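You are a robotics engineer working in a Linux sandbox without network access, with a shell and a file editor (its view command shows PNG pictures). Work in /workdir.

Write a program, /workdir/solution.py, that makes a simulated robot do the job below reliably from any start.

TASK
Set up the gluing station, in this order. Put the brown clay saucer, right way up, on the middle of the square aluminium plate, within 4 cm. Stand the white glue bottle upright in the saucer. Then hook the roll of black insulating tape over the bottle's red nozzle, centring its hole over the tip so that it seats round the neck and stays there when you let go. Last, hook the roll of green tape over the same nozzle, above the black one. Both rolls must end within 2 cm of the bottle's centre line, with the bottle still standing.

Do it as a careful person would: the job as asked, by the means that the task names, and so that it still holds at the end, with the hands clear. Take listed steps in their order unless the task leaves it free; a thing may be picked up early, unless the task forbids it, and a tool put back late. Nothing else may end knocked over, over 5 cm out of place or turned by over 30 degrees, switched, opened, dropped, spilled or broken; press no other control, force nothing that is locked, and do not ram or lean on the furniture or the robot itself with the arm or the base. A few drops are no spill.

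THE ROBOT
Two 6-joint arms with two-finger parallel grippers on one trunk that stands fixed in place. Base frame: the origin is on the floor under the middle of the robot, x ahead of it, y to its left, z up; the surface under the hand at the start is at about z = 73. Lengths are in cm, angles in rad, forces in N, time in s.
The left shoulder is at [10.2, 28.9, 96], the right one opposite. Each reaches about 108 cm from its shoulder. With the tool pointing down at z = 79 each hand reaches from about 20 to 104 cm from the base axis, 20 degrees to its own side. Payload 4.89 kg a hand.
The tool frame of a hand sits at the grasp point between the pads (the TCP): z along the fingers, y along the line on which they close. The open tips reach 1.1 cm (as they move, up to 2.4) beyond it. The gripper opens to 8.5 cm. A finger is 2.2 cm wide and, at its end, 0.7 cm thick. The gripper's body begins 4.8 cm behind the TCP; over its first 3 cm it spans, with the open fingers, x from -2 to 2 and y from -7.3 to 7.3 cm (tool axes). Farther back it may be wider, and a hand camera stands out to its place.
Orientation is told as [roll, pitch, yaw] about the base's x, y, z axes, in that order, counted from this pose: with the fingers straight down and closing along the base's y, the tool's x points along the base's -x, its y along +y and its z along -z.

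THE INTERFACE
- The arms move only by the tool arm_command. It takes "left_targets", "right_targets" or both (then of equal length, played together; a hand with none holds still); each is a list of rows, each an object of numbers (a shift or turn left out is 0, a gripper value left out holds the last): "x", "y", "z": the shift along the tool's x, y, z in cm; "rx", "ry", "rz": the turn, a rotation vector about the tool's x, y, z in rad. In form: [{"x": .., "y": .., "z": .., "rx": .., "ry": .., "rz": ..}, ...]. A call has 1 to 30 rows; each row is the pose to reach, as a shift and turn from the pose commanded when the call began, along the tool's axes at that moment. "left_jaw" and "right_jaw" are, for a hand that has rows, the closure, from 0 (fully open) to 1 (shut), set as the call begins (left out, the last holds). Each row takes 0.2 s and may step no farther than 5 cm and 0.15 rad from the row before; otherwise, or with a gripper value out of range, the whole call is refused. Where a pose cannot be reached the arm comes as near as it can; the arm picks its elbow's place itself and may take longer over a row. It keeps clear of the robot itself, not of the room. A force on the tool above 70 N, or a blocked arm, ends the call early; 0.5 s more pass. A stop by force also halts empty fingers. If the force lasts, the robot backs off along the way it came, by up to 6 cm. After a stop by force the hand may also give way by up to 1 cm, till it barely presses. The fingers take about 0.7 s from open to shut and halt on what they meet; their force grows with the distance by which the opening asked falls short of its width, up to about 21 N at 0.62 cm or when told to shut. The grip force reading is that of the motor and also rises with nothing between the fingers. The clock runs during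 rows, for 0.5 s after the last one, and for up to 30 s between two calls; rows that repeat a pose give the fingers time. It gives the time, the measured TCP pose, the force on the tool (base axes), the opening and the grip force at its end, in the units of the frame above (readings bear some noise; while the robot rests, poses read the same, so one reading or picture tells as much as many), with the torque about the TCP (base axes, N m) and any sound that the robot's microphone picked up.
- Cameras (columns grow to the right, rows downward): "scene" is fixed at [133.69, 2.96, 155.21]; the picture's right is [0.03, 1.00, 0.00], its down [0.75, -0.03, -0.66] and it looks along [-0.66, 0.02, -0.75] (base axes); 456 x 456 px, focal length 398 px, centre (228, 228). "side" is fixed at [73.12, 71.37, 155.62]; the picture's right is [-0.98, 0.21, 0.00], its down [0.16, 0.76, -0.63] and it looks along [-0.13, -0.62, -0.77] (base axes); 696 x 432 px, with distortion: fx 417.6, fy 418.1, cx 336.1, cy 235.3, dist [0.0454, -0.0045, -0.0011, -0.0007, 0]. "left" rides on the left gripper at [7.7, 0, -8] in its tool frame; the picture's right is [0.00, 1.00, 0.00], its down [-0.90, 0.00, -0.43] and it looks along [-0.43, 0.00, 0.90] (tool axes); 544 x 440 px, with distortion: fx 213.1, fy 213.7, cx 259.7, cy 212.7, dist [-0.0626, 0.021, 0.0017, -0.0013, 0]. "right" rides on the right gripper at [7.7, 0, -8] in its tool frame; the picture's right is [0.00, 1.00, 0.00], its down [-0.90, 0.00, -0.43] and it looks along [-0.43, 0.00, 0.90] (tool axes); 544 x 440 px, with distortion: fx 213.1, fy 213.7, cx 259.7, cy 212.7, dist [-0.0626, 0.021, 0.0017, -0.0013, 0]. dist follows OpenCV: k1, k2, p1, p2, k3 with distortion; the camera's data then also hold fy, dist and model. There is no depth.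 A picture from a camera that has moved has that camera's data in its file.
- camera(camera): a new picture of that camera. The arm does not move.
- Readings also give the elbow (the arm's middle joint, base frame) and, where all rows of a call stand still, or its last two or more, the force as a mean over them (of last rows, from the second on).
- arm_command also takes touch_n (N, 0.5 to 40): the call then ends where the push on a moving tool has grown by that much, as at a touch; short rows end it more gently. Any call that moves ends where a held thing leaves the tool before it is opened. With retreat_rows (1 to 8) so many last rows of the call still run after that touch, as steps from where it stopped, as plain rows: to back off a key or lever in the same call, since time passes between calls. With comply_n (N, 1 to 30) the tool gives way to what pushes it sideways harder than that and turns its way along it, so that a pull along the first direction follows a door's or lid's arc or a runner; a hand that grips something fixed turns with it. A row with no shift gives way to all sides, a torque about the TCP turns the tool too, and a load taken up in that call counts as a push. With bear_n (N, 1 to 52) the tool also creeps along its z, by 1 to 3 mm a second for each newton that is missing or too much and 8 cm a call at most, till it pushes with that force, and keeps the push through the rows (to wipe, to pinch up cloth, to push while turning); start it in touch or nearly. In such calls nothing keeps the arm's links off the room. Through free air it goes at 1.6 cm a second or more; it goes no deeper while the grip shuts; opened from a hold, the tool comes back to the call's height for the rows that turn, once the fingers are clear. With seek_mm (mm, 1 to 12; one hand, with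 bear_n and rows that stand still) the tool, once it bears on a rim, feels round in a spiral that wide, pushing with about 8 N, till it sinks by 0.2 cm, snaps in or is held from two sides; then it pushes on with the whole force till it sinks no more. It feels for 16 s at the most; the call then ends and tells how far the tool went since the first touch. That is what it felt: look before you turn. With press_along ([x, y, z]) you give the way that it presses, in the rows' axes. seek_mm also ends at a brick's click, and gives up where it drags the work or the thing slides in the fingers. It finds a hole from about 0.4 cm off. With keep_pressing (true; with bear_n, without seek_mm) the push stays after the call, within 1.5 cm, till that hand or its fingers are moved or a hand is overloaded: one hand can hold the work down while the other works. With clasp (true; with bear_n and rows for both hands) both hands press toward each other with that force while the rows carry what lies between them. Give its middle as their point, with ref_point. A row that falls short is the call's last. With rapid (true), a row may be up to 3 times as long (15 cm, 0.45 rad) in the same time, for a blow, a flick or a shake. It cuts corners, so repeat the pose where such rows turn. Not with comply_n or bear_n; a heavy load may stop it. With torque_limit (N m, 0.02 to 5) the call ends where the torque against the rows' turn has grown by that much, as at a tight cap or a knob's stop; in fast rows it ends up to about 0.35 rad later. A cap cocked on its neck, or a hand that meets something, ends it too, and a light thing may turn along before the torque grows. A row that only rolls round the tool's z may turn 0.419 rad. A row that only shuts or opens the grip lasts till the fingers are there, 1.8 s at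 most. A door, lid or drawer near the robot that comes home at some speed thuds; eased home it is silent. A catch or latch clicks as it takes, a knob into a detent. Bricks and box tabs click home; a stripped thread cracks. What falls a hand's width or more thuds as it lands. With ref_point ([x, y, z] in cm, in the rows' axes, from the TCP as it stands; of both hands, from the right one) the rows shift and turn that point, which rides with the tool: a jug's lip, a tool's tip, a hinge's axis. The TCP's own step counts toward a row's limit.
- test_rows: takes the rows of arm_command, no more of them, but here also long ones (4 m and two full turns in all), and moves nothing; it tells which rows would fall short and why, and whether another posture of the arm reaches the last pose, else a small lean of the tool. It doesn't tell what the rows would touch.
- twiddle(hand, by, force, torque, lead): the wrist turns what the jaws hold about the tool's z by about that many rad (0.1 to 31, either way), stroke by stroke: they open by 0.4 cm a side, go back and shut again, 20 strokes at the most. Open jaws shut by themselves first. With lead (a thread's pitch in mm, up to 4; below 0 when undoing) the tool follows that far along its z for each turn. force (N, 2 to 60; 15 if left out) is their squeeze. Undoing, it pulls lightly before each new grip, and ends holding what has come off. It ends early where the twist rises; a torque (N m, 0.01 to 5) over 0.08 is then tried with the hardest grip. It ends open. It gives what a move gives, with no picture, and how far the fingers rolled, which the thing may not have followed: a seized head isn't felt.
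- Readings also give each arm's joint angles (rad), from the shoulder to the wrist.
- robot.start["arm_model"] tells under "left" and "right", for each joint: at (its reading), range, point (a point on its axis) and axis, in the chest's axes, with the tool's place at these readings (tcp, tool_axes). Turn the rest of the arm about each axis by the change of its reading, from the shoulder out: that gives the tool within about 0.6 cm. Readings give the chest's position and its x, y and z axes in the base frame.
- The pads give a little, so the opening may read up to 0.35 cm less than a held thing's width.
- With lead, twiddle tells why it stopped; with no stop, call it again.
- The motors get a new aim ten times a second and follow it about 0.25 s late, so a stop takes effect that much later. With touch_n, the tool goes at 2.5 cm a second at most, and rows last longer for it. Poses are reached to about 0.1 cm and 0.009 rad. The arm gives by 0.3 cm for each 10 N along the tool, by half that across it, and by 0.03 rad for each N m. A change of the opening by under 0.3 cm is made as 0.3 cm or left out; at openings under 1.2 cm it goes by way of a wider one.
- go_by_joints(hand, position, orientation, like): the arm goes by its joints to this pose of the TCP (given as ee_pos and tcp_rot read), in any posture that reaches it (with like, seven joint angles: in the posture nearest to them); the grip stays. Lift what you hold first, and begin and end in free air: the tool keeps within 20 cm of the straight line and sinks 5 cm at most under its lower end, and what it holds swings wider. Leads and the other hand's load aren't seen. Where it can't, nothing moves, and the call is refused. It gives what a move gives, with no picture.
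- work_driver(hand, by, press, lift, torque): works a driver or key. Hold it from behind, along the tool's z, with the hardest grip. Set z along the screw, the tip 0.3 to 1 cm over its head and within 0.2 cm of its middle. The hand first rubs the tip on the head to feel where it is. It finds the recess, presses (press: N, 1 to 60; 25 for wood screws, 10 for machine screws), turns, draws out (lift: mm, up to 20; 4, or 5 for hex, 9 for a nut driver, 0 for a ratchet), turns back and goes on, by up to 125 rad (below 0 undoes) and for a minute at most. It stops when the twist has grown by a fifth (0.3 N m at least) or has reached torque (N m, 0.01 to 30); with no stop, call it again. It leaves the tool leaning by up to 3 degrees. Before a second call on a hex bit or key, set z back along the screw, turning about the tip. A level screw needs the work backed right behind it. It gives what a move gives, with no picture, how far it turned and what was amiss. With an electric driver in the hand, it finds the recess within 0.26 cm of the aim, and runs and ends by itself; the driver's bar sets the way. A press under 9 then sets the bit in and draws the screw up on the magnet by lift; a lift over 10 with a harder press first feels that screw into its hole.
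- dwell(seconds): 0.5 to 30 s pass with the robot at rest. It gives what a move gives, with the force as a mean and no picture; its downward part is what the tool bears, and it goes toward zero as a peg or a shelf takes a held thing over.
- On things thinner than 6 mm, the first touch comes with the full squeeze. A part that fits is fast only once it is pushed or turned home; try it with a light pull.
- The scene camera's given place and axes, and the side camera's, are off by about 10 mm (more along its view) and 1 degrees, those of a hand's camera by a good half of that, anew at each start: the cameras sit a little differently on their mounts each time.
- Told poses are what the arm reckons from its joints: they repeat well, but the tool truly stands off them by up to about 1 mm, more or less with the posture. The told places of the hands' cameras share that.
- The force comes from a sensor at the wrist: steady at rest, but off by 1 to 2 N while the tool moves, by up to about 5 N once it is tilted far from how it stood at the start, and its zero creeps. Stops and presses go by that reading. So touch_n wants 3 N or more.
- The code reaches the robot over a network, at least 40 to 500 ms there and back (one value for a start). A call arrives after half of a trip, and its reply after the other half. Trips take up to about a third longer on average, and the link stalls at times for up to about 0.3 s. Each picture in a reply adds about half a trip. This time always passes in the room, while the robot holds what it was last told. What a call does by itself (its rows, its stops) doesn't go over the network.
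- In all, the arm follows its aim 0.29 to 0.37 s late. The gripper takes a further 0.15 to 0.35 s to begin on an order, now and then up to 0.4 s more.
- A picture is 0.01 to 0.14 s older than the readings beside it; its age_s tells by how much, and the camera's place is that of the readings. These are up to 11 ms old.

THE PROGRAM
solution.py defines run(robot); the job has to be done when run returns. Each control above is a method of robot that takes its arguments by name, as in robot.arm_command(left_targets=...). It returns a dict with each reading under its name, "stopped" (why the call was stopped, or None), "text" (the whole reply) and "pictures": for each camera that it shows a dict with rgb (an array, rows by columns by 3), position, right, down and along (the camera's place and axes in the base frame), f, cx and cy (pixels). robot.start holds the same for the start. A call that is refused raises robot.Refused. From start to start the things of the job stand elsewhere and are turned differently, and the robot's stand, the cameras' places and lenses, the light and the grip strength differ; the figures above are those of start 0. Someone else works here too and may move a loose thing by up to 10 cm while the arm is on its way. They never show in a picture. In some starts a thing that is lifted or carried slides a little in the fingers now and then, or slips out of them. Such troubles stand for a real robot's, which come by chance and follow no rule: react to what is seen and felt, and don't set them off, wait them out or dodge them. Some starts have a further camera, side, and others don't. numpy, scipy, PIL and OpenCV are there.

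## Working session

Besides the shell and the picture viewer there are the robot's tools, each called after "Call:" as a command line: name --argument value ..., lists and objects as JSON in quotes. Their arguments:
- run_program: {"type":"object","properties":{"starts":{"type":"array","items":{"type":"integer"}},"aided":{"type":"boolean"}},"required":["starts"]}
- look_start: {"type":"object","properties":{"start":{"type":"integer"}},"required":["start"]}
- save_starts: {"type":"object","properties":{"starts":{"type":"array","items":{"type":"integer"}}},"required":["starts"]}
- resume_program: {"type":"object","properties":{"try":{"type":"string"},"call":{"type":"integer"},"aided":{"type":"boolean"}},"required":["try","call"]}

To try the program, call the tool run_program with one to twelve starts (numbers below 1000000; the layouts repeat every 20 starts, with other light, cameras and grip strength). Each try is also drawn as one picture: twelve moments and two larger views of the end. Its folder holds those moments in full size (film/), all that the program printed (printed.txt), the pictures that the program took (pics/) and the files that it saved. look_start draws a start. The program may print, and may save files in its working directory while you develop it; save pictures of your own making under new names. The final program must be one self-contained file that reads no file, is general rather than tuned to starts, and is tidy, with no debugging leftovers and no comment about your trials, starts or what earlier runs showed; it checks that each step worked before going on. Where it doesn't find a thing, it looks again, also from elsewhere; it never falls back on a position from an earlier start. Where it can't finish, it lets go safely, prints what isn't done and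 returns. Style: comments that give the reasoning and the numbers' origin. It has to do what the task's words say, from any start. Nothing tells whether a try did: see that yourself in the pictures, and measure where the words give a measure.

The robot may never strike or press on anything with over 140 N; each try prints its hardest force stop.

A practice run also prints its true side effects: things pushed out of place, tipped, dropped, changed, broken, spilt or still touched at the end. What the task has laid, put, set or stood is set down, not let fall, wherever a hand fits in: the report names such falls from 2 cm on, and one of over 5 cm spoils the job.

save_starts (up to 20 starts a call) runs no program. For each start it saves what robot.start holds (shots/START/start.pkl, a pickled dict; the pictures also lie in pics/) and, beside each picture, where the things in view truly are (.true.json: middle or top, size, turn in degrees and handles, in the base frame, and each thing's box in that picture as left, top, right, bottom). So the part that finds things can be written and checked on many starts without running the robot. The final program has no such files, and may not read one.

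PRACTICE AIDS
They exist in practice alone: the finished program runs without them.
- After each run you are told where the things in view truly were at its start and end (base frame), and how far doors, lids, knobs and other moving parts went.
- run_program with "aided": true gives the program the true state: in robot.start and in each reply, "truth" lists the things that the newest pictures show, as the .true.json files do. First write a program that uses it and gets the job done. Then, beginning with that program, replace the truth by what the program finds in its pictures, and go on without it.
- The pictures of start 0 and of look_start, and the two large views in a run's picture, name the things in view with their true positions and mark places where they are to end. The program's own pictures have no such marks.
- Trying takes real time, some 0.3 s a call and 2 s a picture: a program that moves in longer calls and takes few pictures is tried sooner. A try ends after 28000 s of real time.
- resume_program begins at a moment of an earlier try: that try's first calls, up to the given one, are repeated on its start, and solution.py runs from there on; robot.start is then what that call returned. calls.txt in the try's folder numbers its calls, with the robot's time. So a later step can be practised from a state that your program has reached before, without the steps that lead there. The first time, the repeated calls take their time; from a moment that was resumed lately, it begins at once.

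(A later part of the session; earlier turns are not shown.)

View /workdir/view/hands.png

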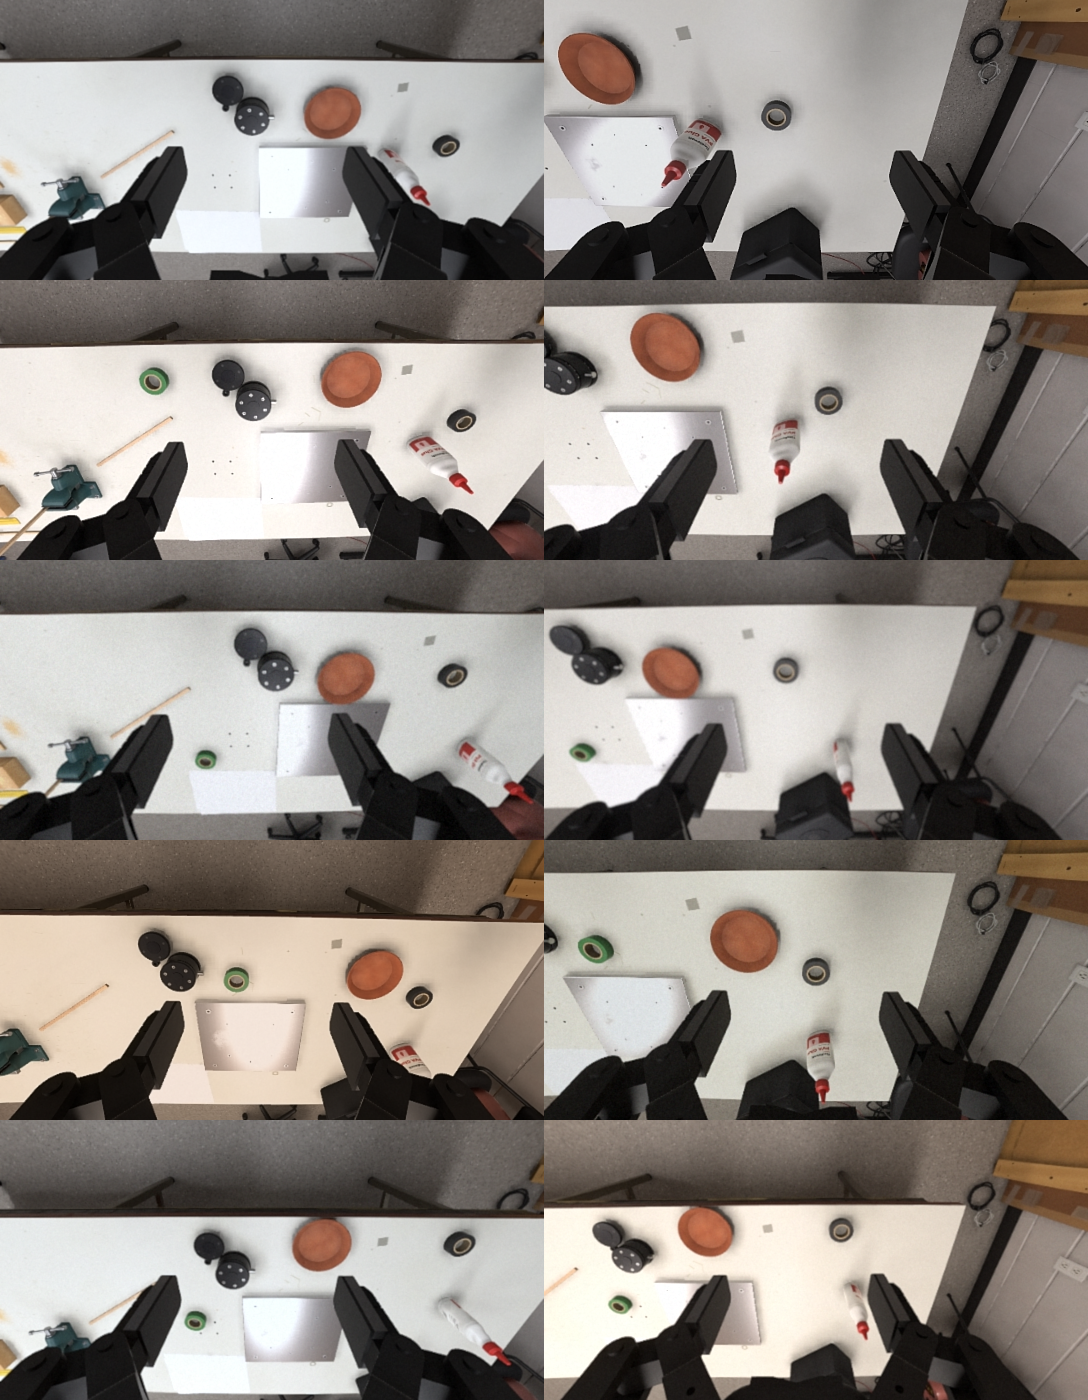

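View /workdir/view/bottles.png

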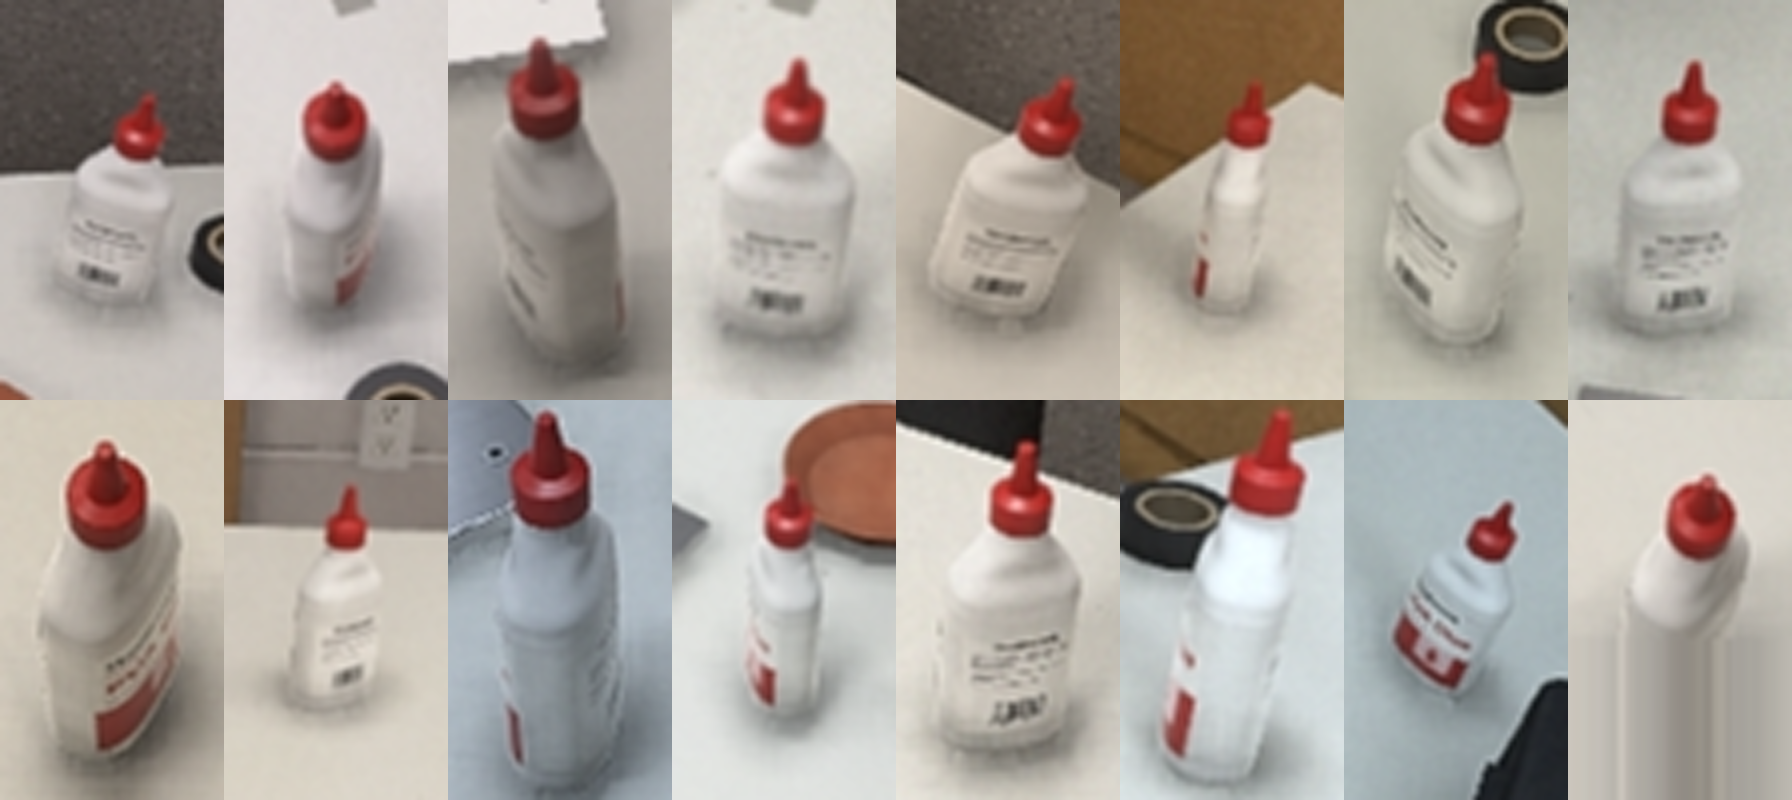

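```bash
mkdir -p /workdir/dev; cd /workdir/dev; cat > lib0.py <<'E'
import math, time, pickle
import numpy as np, cv2
from scipy.spatial.transform import Rotation as Rot
R_DOWN=np.diag([-1.,1.,-1.])
def unit(v): v=np.asarray(v,float); return v/np.linalg.norm(v)
def rotv(v): return cv2.Rodrigues(np.asarray(v,float))[0]
def logr(R): return Rot.from_matrix(R).as_rotvec()
def slanted(az,tilt):
    """camera on top; fingers point towards azimuth az, tilt from vertical"""
    h=np.array([math.cos(az),math.sin(az),0]); u=np.array([0,0,1.])
    z=math.sin(tilt)*h-math.cos(tilt)*u; x=math.cos(tilt)*h+math.sin(tilt)*u
    return np.column_stack([x,np.cross(z,x),z])
class Kin:
    J=[0,1,3,4,5,6]
    def __init__(s,start,side):
        m=start['arm_model'][side]; C=np.array(start['chest axes']).T; c=np.array(start['chest position'])
        s.q0=np.array(m['at'])[s.J]; s.rng=np.array(m['range'])[s.J]
        s.pt=np.array(m['point'])[s.J]@C.T+c; s.ax=np.array([unit(C@np.array(m['axis'][j])) for j in s.J])
        s.p0=C@np.array(m['tcp'])+c; s.R0=Rot.from_matrix(C@np.array(m['tool_axes']).T).as_matrix()
    def fk(s,q):
        R=np.eye(3); t=np.zeros(3); P=[];A=[]
        for i in range(6):
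            P.append(R@s.pt[i]+t); A.append(R@s.ax[i])
            Ri=rotv(s.ax[i]*(q[i]-s.q0[i])); t=t+R@(s.pt[i]-Ri@s.pt[i]); R=R@Ri
        return R@s.p0+t,R@s.R0,np.array(P),np.array(A)
    def ik(s,p,R,q):
        q=np.array(q,float)
        for it in range(60):
            pc,Rc,P,A=s.fk(q)
            e=np.r_[(p-pc)/30,logr(R@Rc.T)]
            if np.linalg.norm(e)<1e-3: return q
            J=np.vstack([np.cross(A,pc-P).T/30,A.T])
            d=J.T@np.linalg.solve(J@J.T+1e-3*np.eye(6),e)
            q+=d*min(1,0.4/np.abs(d).max())
        return None
class Arm:
    def __init__(s,robot,side):
        s.r=robot; s.side=side; s.kin=Kin(robot.start,side); s.take(robot.start)
    def take(s,rep):
        s.rep=rep; k=s.side
        s.p=np.array(rep[k+'_ee_pos']); s.R=Rot.from_euler('xyz',rep[k+'_tcp_rot']).as_matrix()@R_DOWN
        s.q=np.array(rep[k+'_joint angles'])[Kin.J]; s.w=rep[k+'_grip_width']; s.F=np.array(rep[k+'_force'])
    def go(s,p=None,R=None,step=4.5,turn=0.14,hold=0,**kw):
        p=s.p if p is None else np.array(p,float); R=s.R if R is None else R
        d=s.R.T@(p-s.p); w=logr(s.R.T@R)
        n=max(1,int(math.ceil(max(np.linalg.norm(d)/step,np.linalg.norm(w)/turn))))
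        if n+hold>30:
            s.go(s.p+(p-s.p)/2,s.R@rotv(w/2),step,turn,**kw)
            if s.rep['stopped']: return s.rep
            return s.go(p,R,step,turn,hold,**kw)
        rows=[dict(zip(('x','y','z','rx','ry','rz'),map(float,np.r_[d,w]*min(1,(i+1)/n)))) for i in range(n+hold)]
        if 'jaw' in kw: kw[s.side+'_jaw']=kw.pop('jaw')
        s.take(s.r.arm_command(**{s.side+'_targets':rows},**kw))
        print(f"{s.side[0]} t={s.rep['time']:.1f} p={s.p} err={np.round(s.p-p,2)} rerr={np.linalg.norm(logr(s.R.T@R)):.3f} q={np.round(s.q,2)} w={s.w} F={s.F} g={s.rep[s.side+'_grasp_force']} stop={s.rep['stopped']}")
        return s.rep
E
python3 - <<'E'
import sys; sys.path.insert(0,'/workdir/dev')
from lib0 import *
st=pickle.load(open('/workdir/shots/0/start.pkl','rb'))
for side,sg in (('left',1),('right',-1)):
  k=Kin(st,side)
  for p in ([94.1,0.4*sg,90],[94.1,-5*sg,90],[94.1,-5*sg,100],[100,36*sg,75],[52,34*sg,75],[52,34*sg,95]):
    p=np.array(p,float); rad=math.atan2(p[1]-42*sg,p[0]-6)
    o=[]
    for tilt in (0,30,44):
      for dl in (-60,-20,0,20,45):
        q=k.q0.copy(); q[5]=2.8
        q=k.ik(p,slanted(rad+sg*math.radians(dl),math.radians(tilt)),q)
        if tilt==44 or dl==-20: o.append(f"{tilt}/{dl}:"+('--' if q is None else f"e{q[2]:.2f},r{q[5]:.2f}"))
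    print(side,p,' '.join(o))
E
cd /workdir; python3 -c "
import pickle,cv2,numpy as np
D=[pickle.load(open(f'shots/{s}/start.pkl','rb')) for s in range(20)]
ims=[cv2.resize(D[s]['pictures']['side']['rgb'],(696,432)) for s in (1,2,5,7,11,16)]
cv2.imwrite('view/sides.png',np.vstack([np.hstack(ims[:2]),np.hstack(ims[2:4]),np.hstack(ims[4:])])[...,::-1])"
```

```text
left [94.1  0.4 90. ] 0/-20:-- 30/-20:e0.69,r2.65 44/-60:e0.41,r1.86 44/-20:e0.93,r2.70 44/0:e0.96,r3.02 44/20:e0.90,r3.33 44/45:e0.66,r3.75
left [94.1 -5.  90. ] 0/-20:-- 30/-20:e0.49,r2.66 44/-60:-- 44/-20:e0.78,r2.70 44/0:e0.83,r3.02 44/20:e0.75,r3.33 44/45:e0.44,r3.75
left [ 94.1  -5.  100. ] 0/-20:-- 30/-20:e0.22,r2.66 44/-60:-- 44/-20:e0.69,r2.70 44/0:e0.74,r3.02 44/20:e0.66,r3.33 44/45:e0.25,r3.75
left [100.  36.  75.] 0/-20:-- 30/-20:e0.93,r2.64 44/-60:e0.73,r1.85 44/-20:e1.07,r2.69 44/0:e1.10,r3.02 44/20:e1.04,r3.32 44/45:e0.85,r3.75
left [52. 34. 75.] 0/-20:e2.26,r2.50 30/-20:e2.55,r2.36 44/-60:e2.42,r1.33 44/-20:e2.62,r2.33 44/0:e2.61,r2.79 44/20:e2.56,r3.21 44/45:e2.45,r3.72
left [52. 34. 95.] 0/-20:e2.07,r2.50 30/-20:e2.43,r2.36 44/-60:e2.29,r1.33 44/-20:e2.58,r2.33 44/0:e2.61,r2.79 44/20:e2.57,r3.21 44/45:e2.44,r3.72
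right [94.1 -0.4 90. ] 0/-20:-- 30/-20:e0.69,r2.65 44/-60:e0.41,r1.86 44/-20:e0.93,r2.70 44/0:e0.96,r3.02 44/20:e0.90,r3.33 44/45:e0.66,r3.75
right [94.1  5.  90. ] 0/-20:-- 30/-20:e0.49,r2.66 44/-60:-- 44/-20:e0.78,r2.70 44/0:e0.83,r3.02 44/20:e0.75,r3.33 44/45:e0.44,r3.75
right [ 94.1   5.  100. ] 0/-20:-- 30/-20:e0.21,r2.66 44/-60:-- 44/-20:e0.69,r2.70 44/0:e0.74,r3.02 44/20:e0.66,r3.33 44/45:e0.25,r3.75
right [100. -36.  75.] 0/-20:-- 30/-20:e0.93,r2.64 44/-60:e0.73,r1.85 44/-20:e1.07,r2.69 44/0:e1.10,r3.02 44/20:e1.04,r3.32 44/45:e0.85,r3.75
right [ 52. -34.  75.] 0/-20:e2.26,r2.50 30/-20:e2.55,r2.36 44/-60:e2.42,r1.33 44/-20:e2.62,r2.33 44/0:e2.61,r2.80 44/20:e2.56,r3.21 44/45:e2.45,r3.72
right [ 52. -34.  95.] 0/-20:e2.07,r2.50 30/-20:e2.43,r2.36 44/-60:e2.29,r1.33 44/-20:e2.58,r2.33 44/0:e2.61,r2.80 44/20:e2.57,r3.21 44/45:e2.44,r3.72
```

View /workdir/view/sides.png

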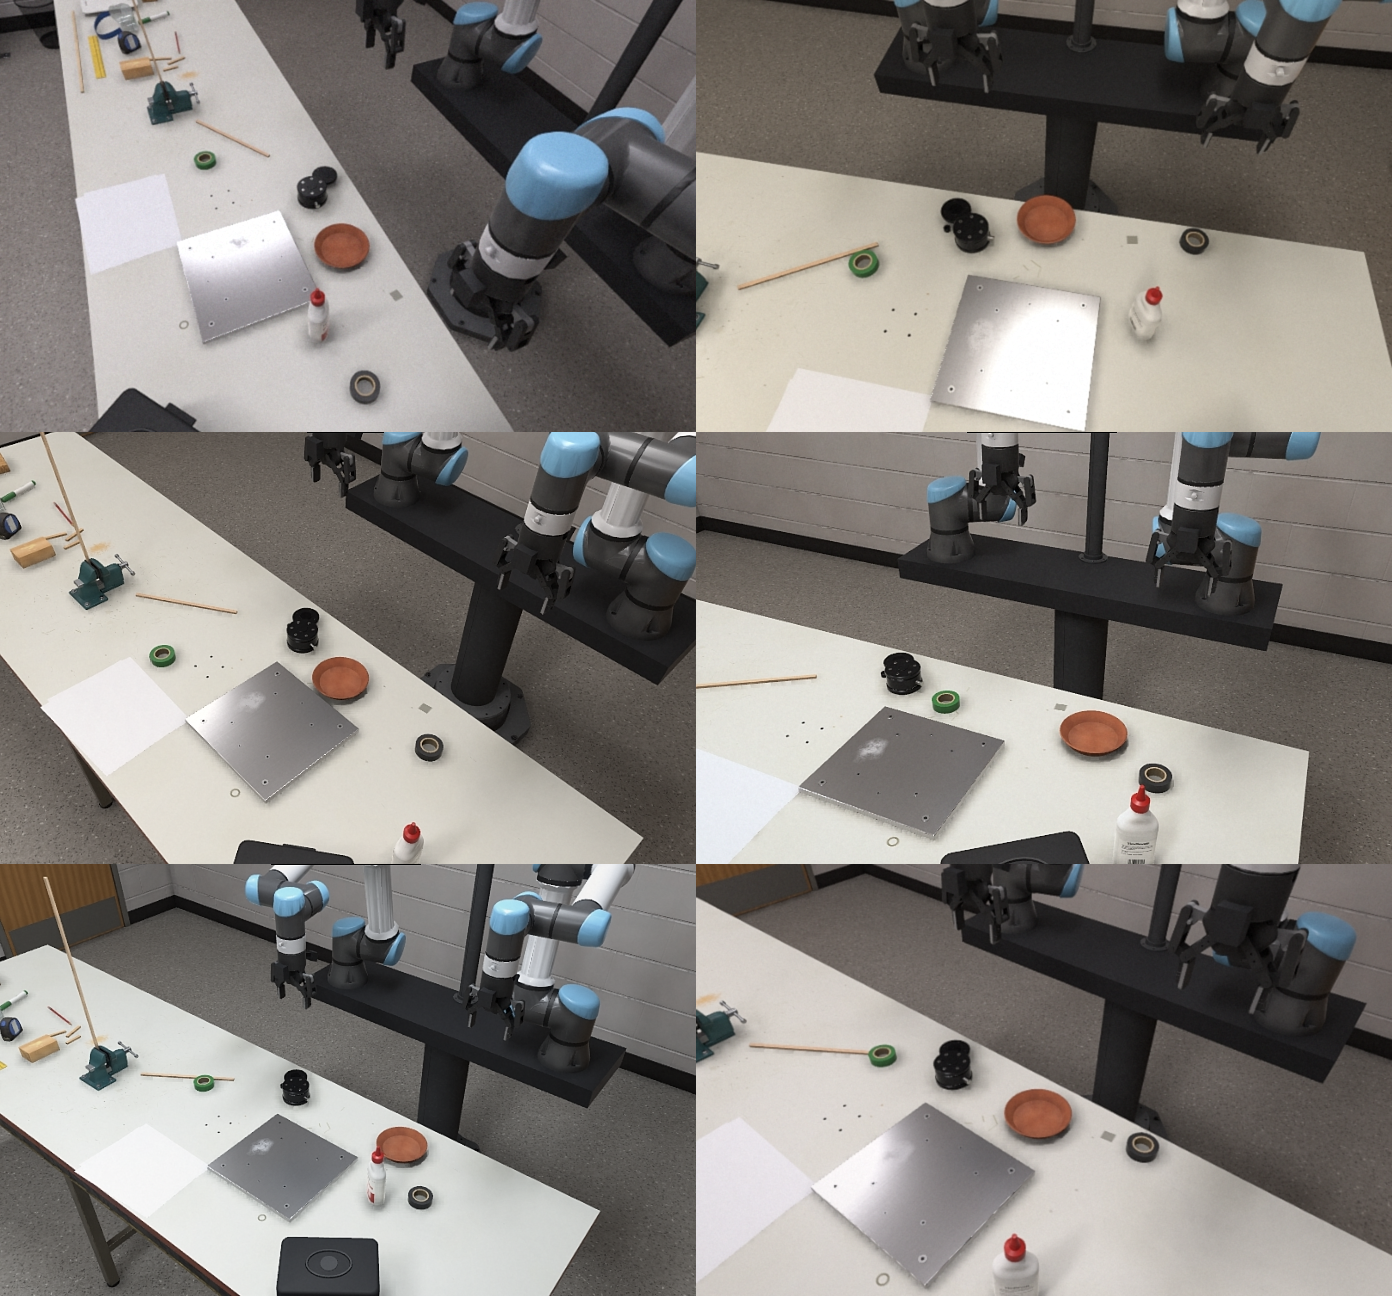

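```bash
cd /workdir; cat dev/lib0.py - > solution.py <<'E'
LOG=[]
def snap(robot,cam,tag,arm):
    rep=robot.camera(camera=cam)
    LOG.append(dict(tag=tag,pic=rep['pictures'][cam],p=arm.p,R=arm.R,w=arm.w,truth=rep.get('truth')))
    return rep
def run(robot):
    T=robot.start['truth']
    print(type(T), T if not isinstance(T,list) else T[:1])
    th=T['things'] if isinstance(T,dict) and 'things' in T else T
    get=lambda n:[np.array(t.get('centre',t.get('top'))) for t in th if t['name']==n]
    bot=get('glue bottle')[0]; sau=get('clay saucer')[0]; blk,grn=sorted(get('insulating tape'),key=lambda p:-p[1])[::len(get('insulating tape'))-1]
    L=Arm(robot,'left'); d=math.radians
    L.go(R=slanted(d(-100),0)); print(L.rep['text']); print({k:type(v).__name__ for k,v in L.rep.items()}, list(L.rep['pictures']))
    L.go(R=slanted(d(-25),0)); rep=snap(robot,'left','flip',L); print(rep['text'],list(rep))
    R=slanted(d(-25),d(44))
    L.go([blk[0],blk[1],100],R); snap(robot,'left','blk100',L)
    L.go([blk[0],blk[1],85]); snap(robot,'left','blk85',L)
    L.go([blk[0],blk[1],78]); snap(robot,'left','blk78',L)
    L.go([blk[0],blk[1],100])
    h=np.array([math.cos(d(-30)),math.sin(d(-30)),0])
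    for azd in (-44,-10):
        h=np.array([math.cos(d(azd)),math.sin(d(azd)),0])
        L.go(np.r_[bot[:2],96]-9*h,slanted(d(azd),d(62)))
        L.go(np.r_[bot[:2],83]-9*h); snap(robot,'left',f'botside{azd}',L)
        L.go(np.r_[bot[:2],96]-9*h)
    L.go(np.r_[bot[:2],100],R); snap(robot,'left','bot100',L)
    L.go(np.r_[bot[:2],93],R); snap(robot,'left','bot93',L)
    L.go(np.r_[bot[:2],100],R)
    for j in (0.25,0.5,0.7,1.0):
        L.go(jaw=j,hold=3); snap(robot,'left',f'jaw{j}',L)
    L.go(jaw=0,hold=3)
    R=slanted(d(-55),d(44))
    L.go(np.r_[sau[:2],100],R); snap(robot,'left','sau100',L)
    L.go(np.r_[sau[:2],84],R); snap(robot,'left','sau84',L)
    h=np.array([math.cos(d(-55)),math.sin(d(-55)),0])
    L.go(np.r_[sau[:2],84]-14*h,slanted(d(-55),d(60)))
    L.go(np.r_[sau[:2],79]-18*h); snap(robot,'left','sauside',L)
    L.go(np.r_[sau[:2],100]-18*h,R)
    L.go([94,0.4,100],R); snap(robot,'left','plate',L)
    pickle.dump(LOG,open('log.pkl','wb'))
E
```

```text
(no output)
```

Call:
run_program --starts '[13]' --aided true

```text
start 13: the program ran to its end; ended at 47 s after 42 calls; force stops 0; side effects: none; picture: runs/002_start13/film.png
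truly, at the start (base frame, cm): clay saucer middle [70.9, 6.0, 74.2], turned -106.0 degrees; aluminium base plate top [94.1, 0.4, 74.3], turned 0.0 degrees; glue bottle middle [78.0, 36.3, 81.7], turned -44.0 degrees; plant saucer top [70.9, 6.0, 73.5], turned -106.0 degrees; insulating tape middle [62.7, 47.2, 73.9], turned 98.0 degrees; insulating tape middle [83.4, -26.8, 73.9], turned -68.0 degrees; adapter flange middle [64.1, -21.6, 74.0], turned 0.0 degrees; force sensor middle [70.1, -15.4, 75.5], turned 10.0 degrees; thumb nut middle [68.9, -22.6, 73.5], turned 0.0 degrees
truly, at the end (base frame, cm): clay saucer middle [70.9, 6.0, 74.2], turned -106.0 degrees; aluminium base plate top [94.1, 0.4, 74.3], turned 0.0 degrees; glue bottle middle [78.0, 36.3, 81.7], turned -44.0 degrees; plant saucer top [70.9, 6.0, 73.5], turned -106.0 degrees; insulating tape middle [62.7, 47.2, 73.9], turned 98.0 degrees; insulating tape middle [83.4, -26.8, 73.9], turned -68.0 degrees; adapter flange middle [64.1, -21.6, 74.0], turned 0.0 degrees; force sensor middle [70.1, -15.4, 75.5], turned 10.0 degrees; thumb nut middle [68.9, -22.6, 73.5], turned 0.0 degrees
truly, parts that move: sensor case lid turns from 0 (shut) to 105 (open) degrees: -0 at the start, -0 to -0 on the way, -0 at the end
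=8.53 F=[ 3.2  2.3 -3.1] g=0.2 stop=None
l t=18.4 p=[69.15 37.85 96.06] err=[ 0.01 -0.01  0.06] rerr=0.003 q=[-0.31  0.44  2.26  3.73  1.14  2.9 ] w=8.53 F=[ 3.9  1.4 -3.2] g=0.1 stop=None
l t=19.7 p=[69.15 37.88 82.97] err=[ 0.01  0.02 -0.03] rerr=0.002 q=[-0.31  0.82  2.23  4.08  1.14  2.89] w=8.53 F=[ 3.9  1.3 -3. ] g=0.1 stop=None
l t=21.2 p=[69.06 37.95 95.97] err=[-0.08  0.09 -0.03] rerr=0.003 q=[-0.32  0.44  2.26  3.74  1.14  2.89] w=8.53 F=[ 3.6  1.5 -3.3] g=0.1 stop=None
l t=22.5 p=[ 78.03  36.25 100.01] err=[ 0.03 -0.05  0.01] rerr=0.002 q=[-0.26  0.39  1.84  2.86  1.11  2.6 ] w=8.53 F=[ 2.4  2.2 -2.5] g=0.0 stop=None
l t=23.8 p=[78.07 36.31 93.04] err=[0.07 0.01 0.04] rerr=0.004 q=[-0.26  0.5   1.89  3.03  1.1   2.6 ] w=8.53 F=[ 3.   1.3 -2.2] g=0.1 stop=None
l t=25.0 p=[77.96 36.27 99.92] err=[-0.04 -0.03 -0.08] rerr=0.002 q=[-0.26  0.39  1.84  2.87  1.11  2.6 ] w=8.53 F=[ 2.7  1.8 -2.5] g=0.2 stop=None
l t=27.0 p=[77.95 36.25 99.96] err=[-0.01 -0.02  0.04] rerr=0.003 q=[-0.26  0.39  1.84  2.87  1.11  2.6 ] w=6.45 F=[ 2.5  1.6 -2.6] g=0.0 stop=None
l t=29.0 p=[77.95 36.25 99.96] err=[0. 0. 0.] rerr=0.000 q=[-0.26  0.39  1.84  2.87  1.11  2.6 ] w=4.25 F=[ 2.8  1.5 -2.7] g=0.1 stop=None
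l t=31.1 p=[77.95 36.25 99.96] err=[0. 0. 0.] rerr=0.000 q=[-0.26  0.39  1.84  2.87  1.11  2.6 ] w=2.51 F=[ 2.8  1.6 -2.5] g=0.1 stop=None
l t=33.3 p=[77.95 36.25 99.96] err=[0. 0. 0.] rerr=0.000 q=[-0.26  0.39  1.84  2.87  1.11  2.6 ] w=0.0 F=[ 2.6  1.5 -2.5] g=29.3 stop=None
l t=35.7 p=[77.95 36.25 99.96] err=[0. 0. 0.] rerr=0.000 q=[-0.26  0.39  1.84  2.87  1.11  2.6 ] w=8.53 F=[ 2.7  1.4 -2.6] g=0.0 stop=None
l t=38.0 p=[70.99  5.98 99.94] err=[ 0.09 -0.02 -0.06] rerr=0.011 q=[0.16 0.44 1.75 2.78 1.06 2.51] w=8.53 F=[ 1.7  3.1 -2.1] g=0.1 stop=None
l t=39.7 p=[70.88  5.98 84.03] err=[-0.02 -0.02  0.03] rerr=0.007 q=[0.15 0.71 1.83 3.13 1.04 2.5 ] w=8.53 F=[ 1.6  2.  -2.2] g=0.0 stop=None
l t=41.3 p=[62.92 17.5  83.93] err=[ 0.05  0.03 -0.07] rerr=0.004 q=[-0.14  0.71  2.23  3.61  0.69  2.37] w=8.53 F=[ 3.2  3.4 -3.2] g=0.0 stop=None
l t=42.5 p=[60.65 20.75 79.04] err=[0.07 0.01 0.04] rerr=0.002 q=[-0.22  0.83  2.29  3.7   0.64  2.25] w=8.53 F=[ 3.4  2.9 -2.3] g=0.1 stop=None
l t=44.3 p=[60.5  20.72 99.97] err=[-0.08 -0.02 -0.03] rerr=0.004 q=[-0.13  0.1   2.16  2.67  0.91  2.19] w=8.53 F=[ 1.6  2.6 -2.7] g=0.0 stop=None
l t=47.0 p=[93.99  0.4  99.99] err=[-0.01  0.   -0.01] rerr=0.004 q=[0.18 0.98 0.78 2.37 1.06 2.52] w=8.53 F=[ 2.   2.2 -2.3] g=0.0 stop=None
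```

```bash
cd /workdir; ls runs/002_start13 runs/002_start13/*/ | tr '\n' ' '; head -c 3000 runs/002_start13/printed.txt; python3 -c "
import pickle,cv2,numpy as np,glob
L=pickle.load(open(glob.glob('runs/002_start13/**/log.pkl',recursive=True)[0],'rb'))
ims=[]
for l in L:
    im=l['pic']['rgb'].copy(); cv2.putText(im,l['tag'],(5,20),0,0.6,(255,255,0),2); ims.append(im)
ims=[ims[i] for i in (0,1,2,3,4,5,6,7,10,13,14,15)]
cv2.imwrite('view/ex.png',np.vstack([np.hstack(ims[i:i+3]) for i in range(0,12,3)])[...,::-1])"
```

```text
runs/002_start13: calls.txt film film.png log.pkl pics printed.txt solution.py  runs/002_start13/film/: 00_0s.png 01_5s.png 02_10s.png 03_10s.png 04_17s.png 05_22s.png 06_29s.png 07_36s.png 08_41s.png 09_41s.png 10_47s.png 11_47s.png  runs/002_start13/pics/: 000_left.json 000_left.png 000_right.json 000_right.png 000_scene.json 000_scene.png 000_side.json 000_side.png 004_left.json 004_left.png 006_left.json 006_left.png 008_left.json 008_left.png 010_left.json 010_left.png 015_left.json 015_left.png 020_left.json 020_left.png 024_left.json 024_left.png 026_left.json 026_left.png 029_left.json 029_left.png 032_left.json 032_left.png 034_left.json 034_left.png 036_left.json 036_left.png 040_left.json 040_left.png 042_left.json 042_left.png 046_left.json 046_left.png 050_left.json 050_left.png <class 'list'> [{'name': 'clay saucer', 'centre': [70.9, 6.0, 74.2], 'size': [14.0, 13.6, 2.5], 'yaw': -106.0, 'tilt': 0, 'foot_top_z': [73.0, 75.5]}]
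l t=2.7 p=[ 59.93  34.3  107.69] err=[ 0.01  0.   -0.02] rerr=0.002 q=[-0.11  0.1   1.64  1.73  1.57  1.29] w=8.53 F=[ 0.2  0.1 -0.8] g=0.0 stop=None
time: 2.7
left_ee_pos: [59.93, 34.3, 107.69]
left_tcp_rot: [0.002, 0.0, 1.396]
left_force: [0.2, 0.1, -0.8]
left_moment: [-0.01, 0.04, 0.01]
left_grip_width: 8.53
left_grasp_force: 0.0
left_joint angles: [-0.106, 0.098, 0.0, 1.637, 1.733, 1.571, 1.29]
left_elbow: [10.2, 41.71, 138.29]
right_ee_pos: [53.9, -15.29, 105.78]
right_tcp_rot: [0.002, 0.0, 0.0]
right_force: [0.0, 0.0, 0.0]
right_moment: [0.01, 0.01, 0.0]
right_grip_width: 8.53
right_grasp_force: 0.0
right_joint angles: [0.262, 0.113, 0.0, 1.669, 1.784, 1.569, 0.262]
right_elbow: [10.51, -40.11, 138.19]
left joints allow a turn about the tool's z of: [4.189, -1.745]
chest position: [-0.0, 0.01, 96.0]
chest axes: [[1.0, 0.0, 0.0], [0.0, 1.0, 0.0], [0.0, 0.0, 1.0]]
{'stopped': 'NoneType', 'text': 'str', 'time': 'float', 'left_ee_pos': 'list', 'left_tcp_rot': 'list', 'left_force': 'list', 'left_moment': 'list', 'left_grip_width': 'float', 'left_grasp_force': 'float', 'left_joint angles': 'list', 'left_elbow': 'list', 'right_ee_pos': 'list', 'right_tcp_rot': 'list', 'right_force': 'list', 'right_moment': 'list', 'right_grip_width': 'float', 'right_grasp_force': 'float', 'right_joint angles': 'list', 'right_elbow': 'list', "left joints allow a turn about the tool's z of": 'list', 'chest position': 'list', 'chest axes': 'list', 'truth': 'list', 'pictures': 'dict'} []
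l t=5.5 p=[ 59.93  34.31 107.69] err=[0.   0.01 0.  ] rerr=0.003 q=[-0.11  0.1   1.64  1.73  1.57  2.6 ] w=8.53 F=[-0.6  0.2 -0.2] g=0.1 stop=None
taken ['stopped', 'text', 'taken', 'truth', 'pictures']
l t=7.5 p=[ 62.66  47.23 100.07] err=[-0.04  0.03  0.07] rerr=0.006 q=[-0.6   0.05  2.22  2.73  0.93  2.25] w=8.53 F=[ 2.5  1.5 -2.9] g=0.1 stop=None
l t=9.2 p=[62.86 47.11 84.94] err=[ 0.16 -0.09 -0.06] rerr=0.002 q=[-0.6   0.44  2.33  3.23  0.93  2.26] w=8.53 F=[ 2.6  1.7 -2.9] g=0.0 stop=None
l t=10.4 p=[62.67 47.18 78.08] err=[-0.03 -0.02  0.08] rerr=0.000 q=[-0.6   0.65  2.33  3.43  0.93  2.25] w=8.53 F=[ 2.1  1.7 -2.1] g=0.1 stop=None
l t=12.3 p=[62.56 47.2  99.97] err=[-0.14  0.   -0.03] rerr=0.003 q=[-0.6   0.05  2.23  2.74  0.93  2.25] w=8.53 F=[ 2.8  2.  -2.3] g=0.0 stop=None
l t=13.8 p=[71.6  42.58 95.98] err=[ 0.07  0.03 -0.02] rerr=0.003 q=[-0.56  0.44  2.06  2.93  0.55  2.06] w=8.53 F=[ 3.1  2.5 -3.1] g=0.0 stop=None
l t=15.2 p=[71.54 42.6  83.02] err=[0.01 0.05 0.02] rerr=0.005 q=[-0.56  0.75  2.06  3.24  0.54  2.07] w=8.53 F=[ 3.8  2.8 -3. ] g=0.1 stop=None
l t=16.6 p=[71.54 42.48 96.  ] err=[ 0.01 -0.07  0.  ] rerr=0.003 q=[-0.56  0.44  2.06  2.93  0.54  2.07] w=8.53 F=[ 3.2  2.3 -3.1] g=0.2 stop=None
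l t=18.4 p=[69.15 37.85 96.06] err=[ 0.01 -0.01  0.06] rerr=0.003 q=[-0.31  0.44  2.26  3.73  1.14  2.9 ] w=8.53 F=[ 3.9 
```

View /workdir/view/ex.png

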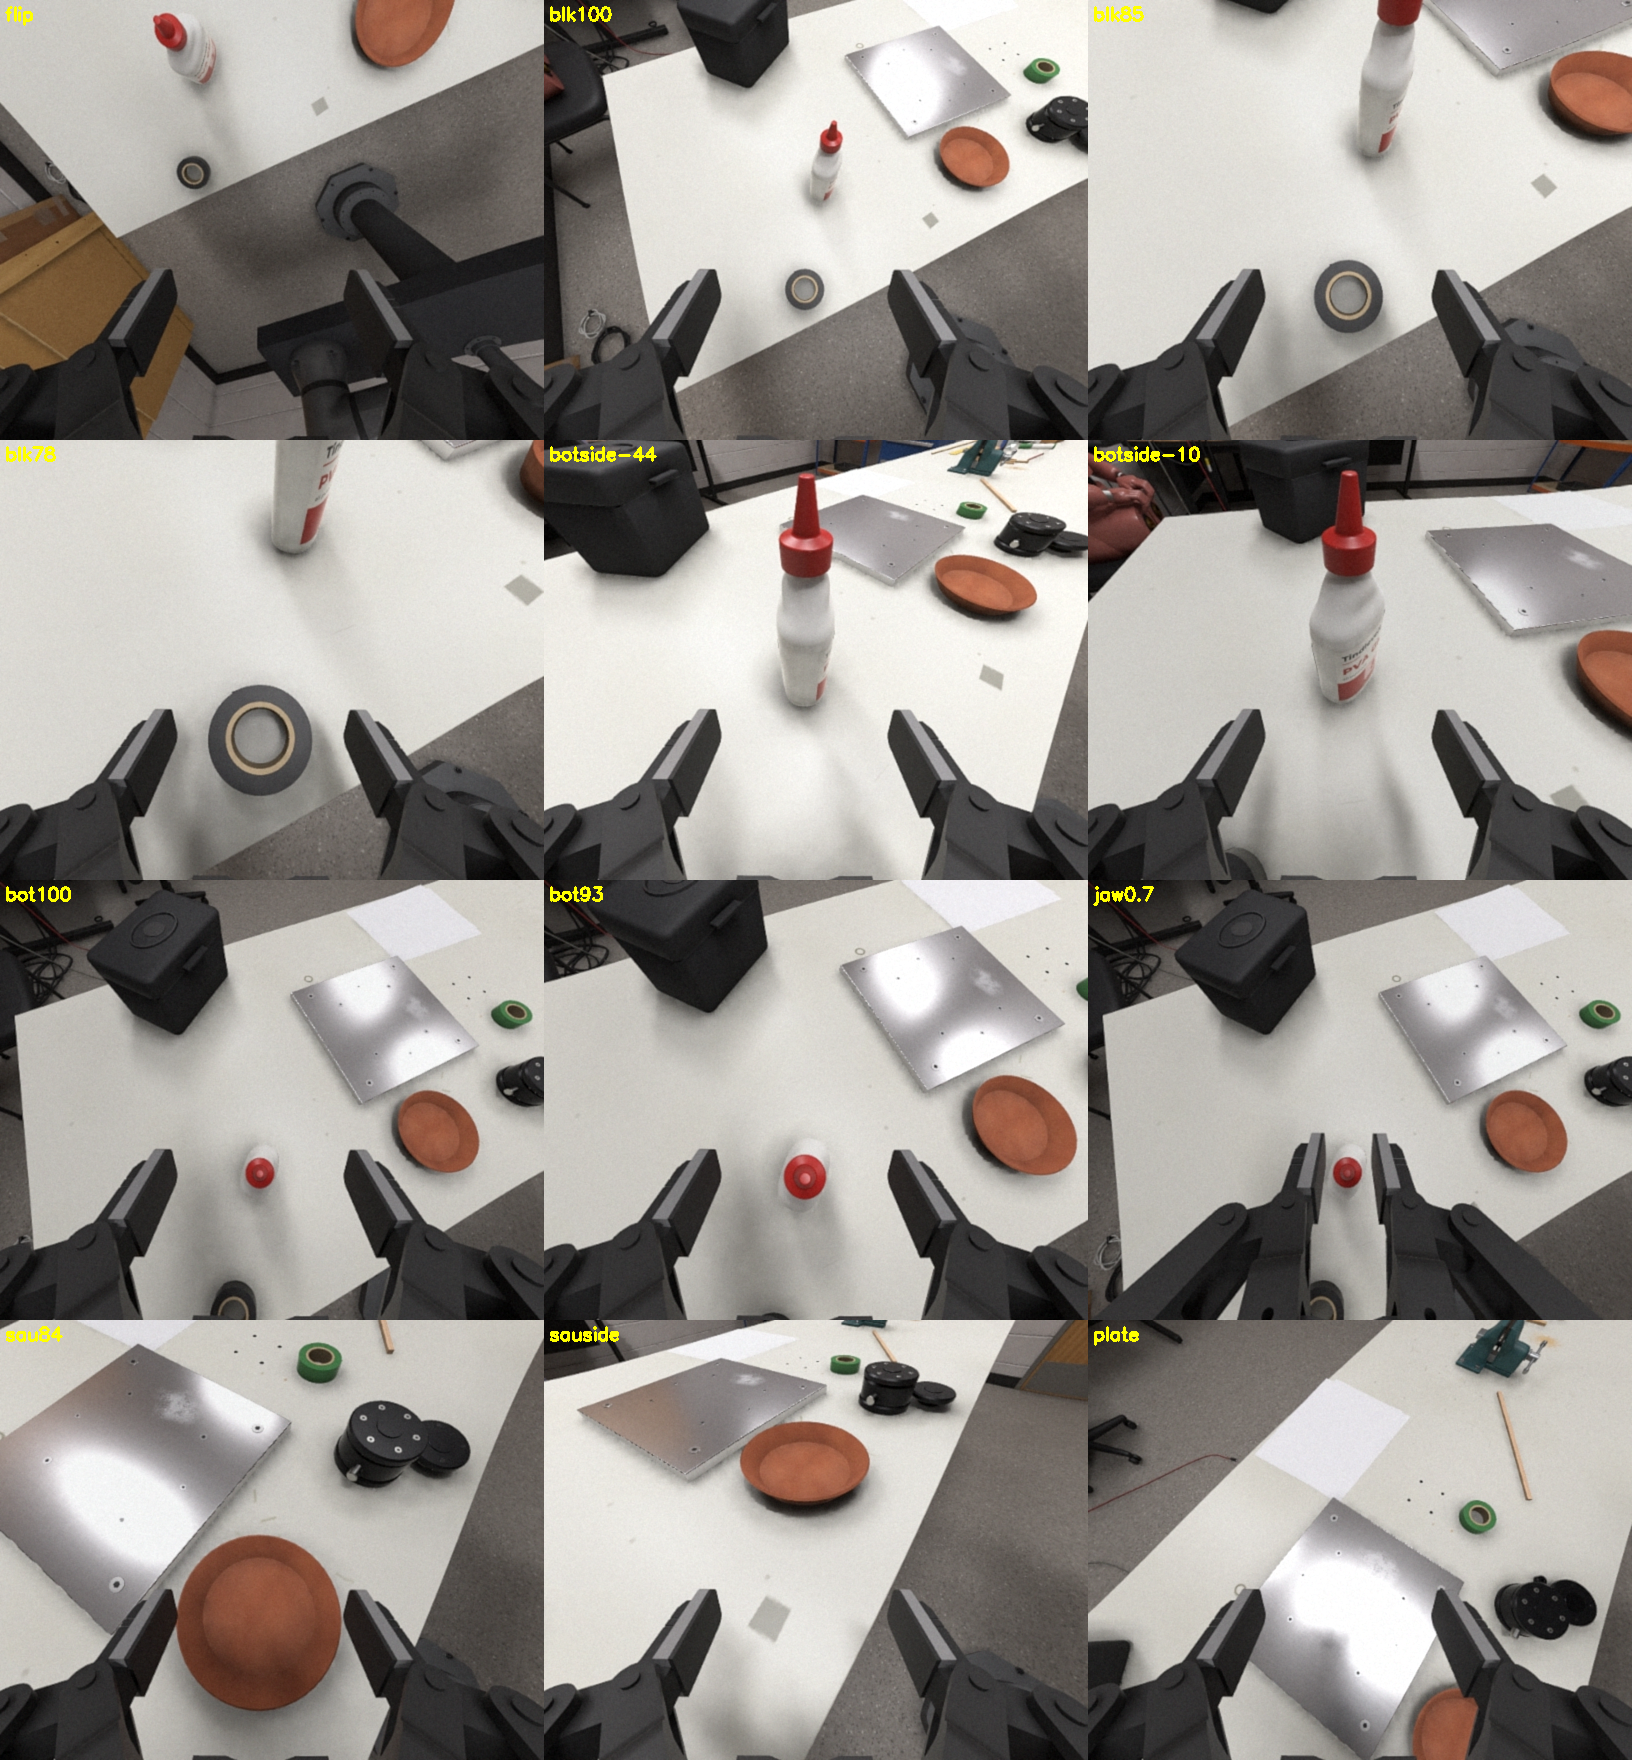

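```bash
cd /workdir; cat > dev/vis0.py <<'E'
import numpy as np, cv2, pickle, math
def project(pic,P):
    P=np.asarray(P,float)-pic['position']
    z=P@pic['along']; x=P@pic['right']/z; y=P@pic['down']/z
    k1,k2,p1,p2,k3=pic.get('dist',np.zeros(5)); r2=x*x+y*y; g=1+r2*(k1+r2*(k2+r2*k3))
    xd=x*g+2*p1*x*y+p2*(r2+2*x*x); yd=y*g+p1*(r2+2*y*y)+2*p2*x*y
    return np.stack([pic['f']*xd+pic['cx'],pic.get('fy',pic['f'])*yd+pic['cy']],-1)
def plane(pic,o,a,b,ra,rb,s=50,grid=True):
    A=np.arange(ra[0],ra[1],1/s); B=np.arange(rb[1],rb[0],-1/s)
    P=np.array(o)+A[None,:,None]*np.array(a)+B[:,None,None]*np.array(b)
    uv=project(pic,P).astype(np.float32)-0.5
    im=cv2.remap(pic['rgb'],uv[...,0],uv[...,1],cv2.INTER_CUBIC)
    if grid:
        ov=im.copy()
        for i in range(int(np.ceil(ra[0])),int(ra[1])+1):
            x=int((i-ra[0])*s); cv2.line(ov,(x,0),(x,9999),(0,120,255),1); cv2.putText(im,str(i),(x+2,12),0,.4,(0,255,0)); cv2.putText(ov,str(i),(x+2,12),0,.4,(0,255,0))
        for i in range(int(np.ceil(rb[0])),int(rb[1])+1):
            y=int((rb[1]-i)*s); cv2.line(ov,(0,y),(9999,y),(0,120,255),1); cv2.putText(im,str(i),(2,y-2),0,.4,(0,160,0)); cv2.putText(ov,str(i),(2,y-2),0,.4,(0,160,0))
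        im=cv2.addWeighted(im,.6,ov,.4,0)
    return im
E
python3 - <<'E'
import sys; sys.path.insert(0,'dev')
from vis0 import *
L={l['tag']:l for l in pickle.load(open('runs/002_start13/log.pkl','rb'))}
o=[]
for t,az in (('botside-44',-44),('botside-10',-10)):
    a=math.radians(az); o.append(plane(L[t]['pic'],[78,36.3,0],[math.sin(a),-math.cos(a),0],[0,0,1],(-4,4),(80,92),60))
o.append(plane(L['blk78']['pic'],[62.7,47.2,74.9],[0,-1,0],[1,0,0],(-4,4),(-6,6),60))
top=np.hstack(o)
a=math.radians(-55)
s1=plane(L['sau84']['pic'],[70.9,6,75.5],[0,-1,0],[1,0,0],(-8,8),(-8,8),45)
s2=plane(L['sau84']['pic'],[70.9,6,73.5],[0,-1,0],[1,0,0],(-8,8),(-8,8),45)
cv2.imwrite('view/m.png',np.vstack([top,np.hstack([s1,s2])])[...,::-1])
E
```

```text
(no output)
```

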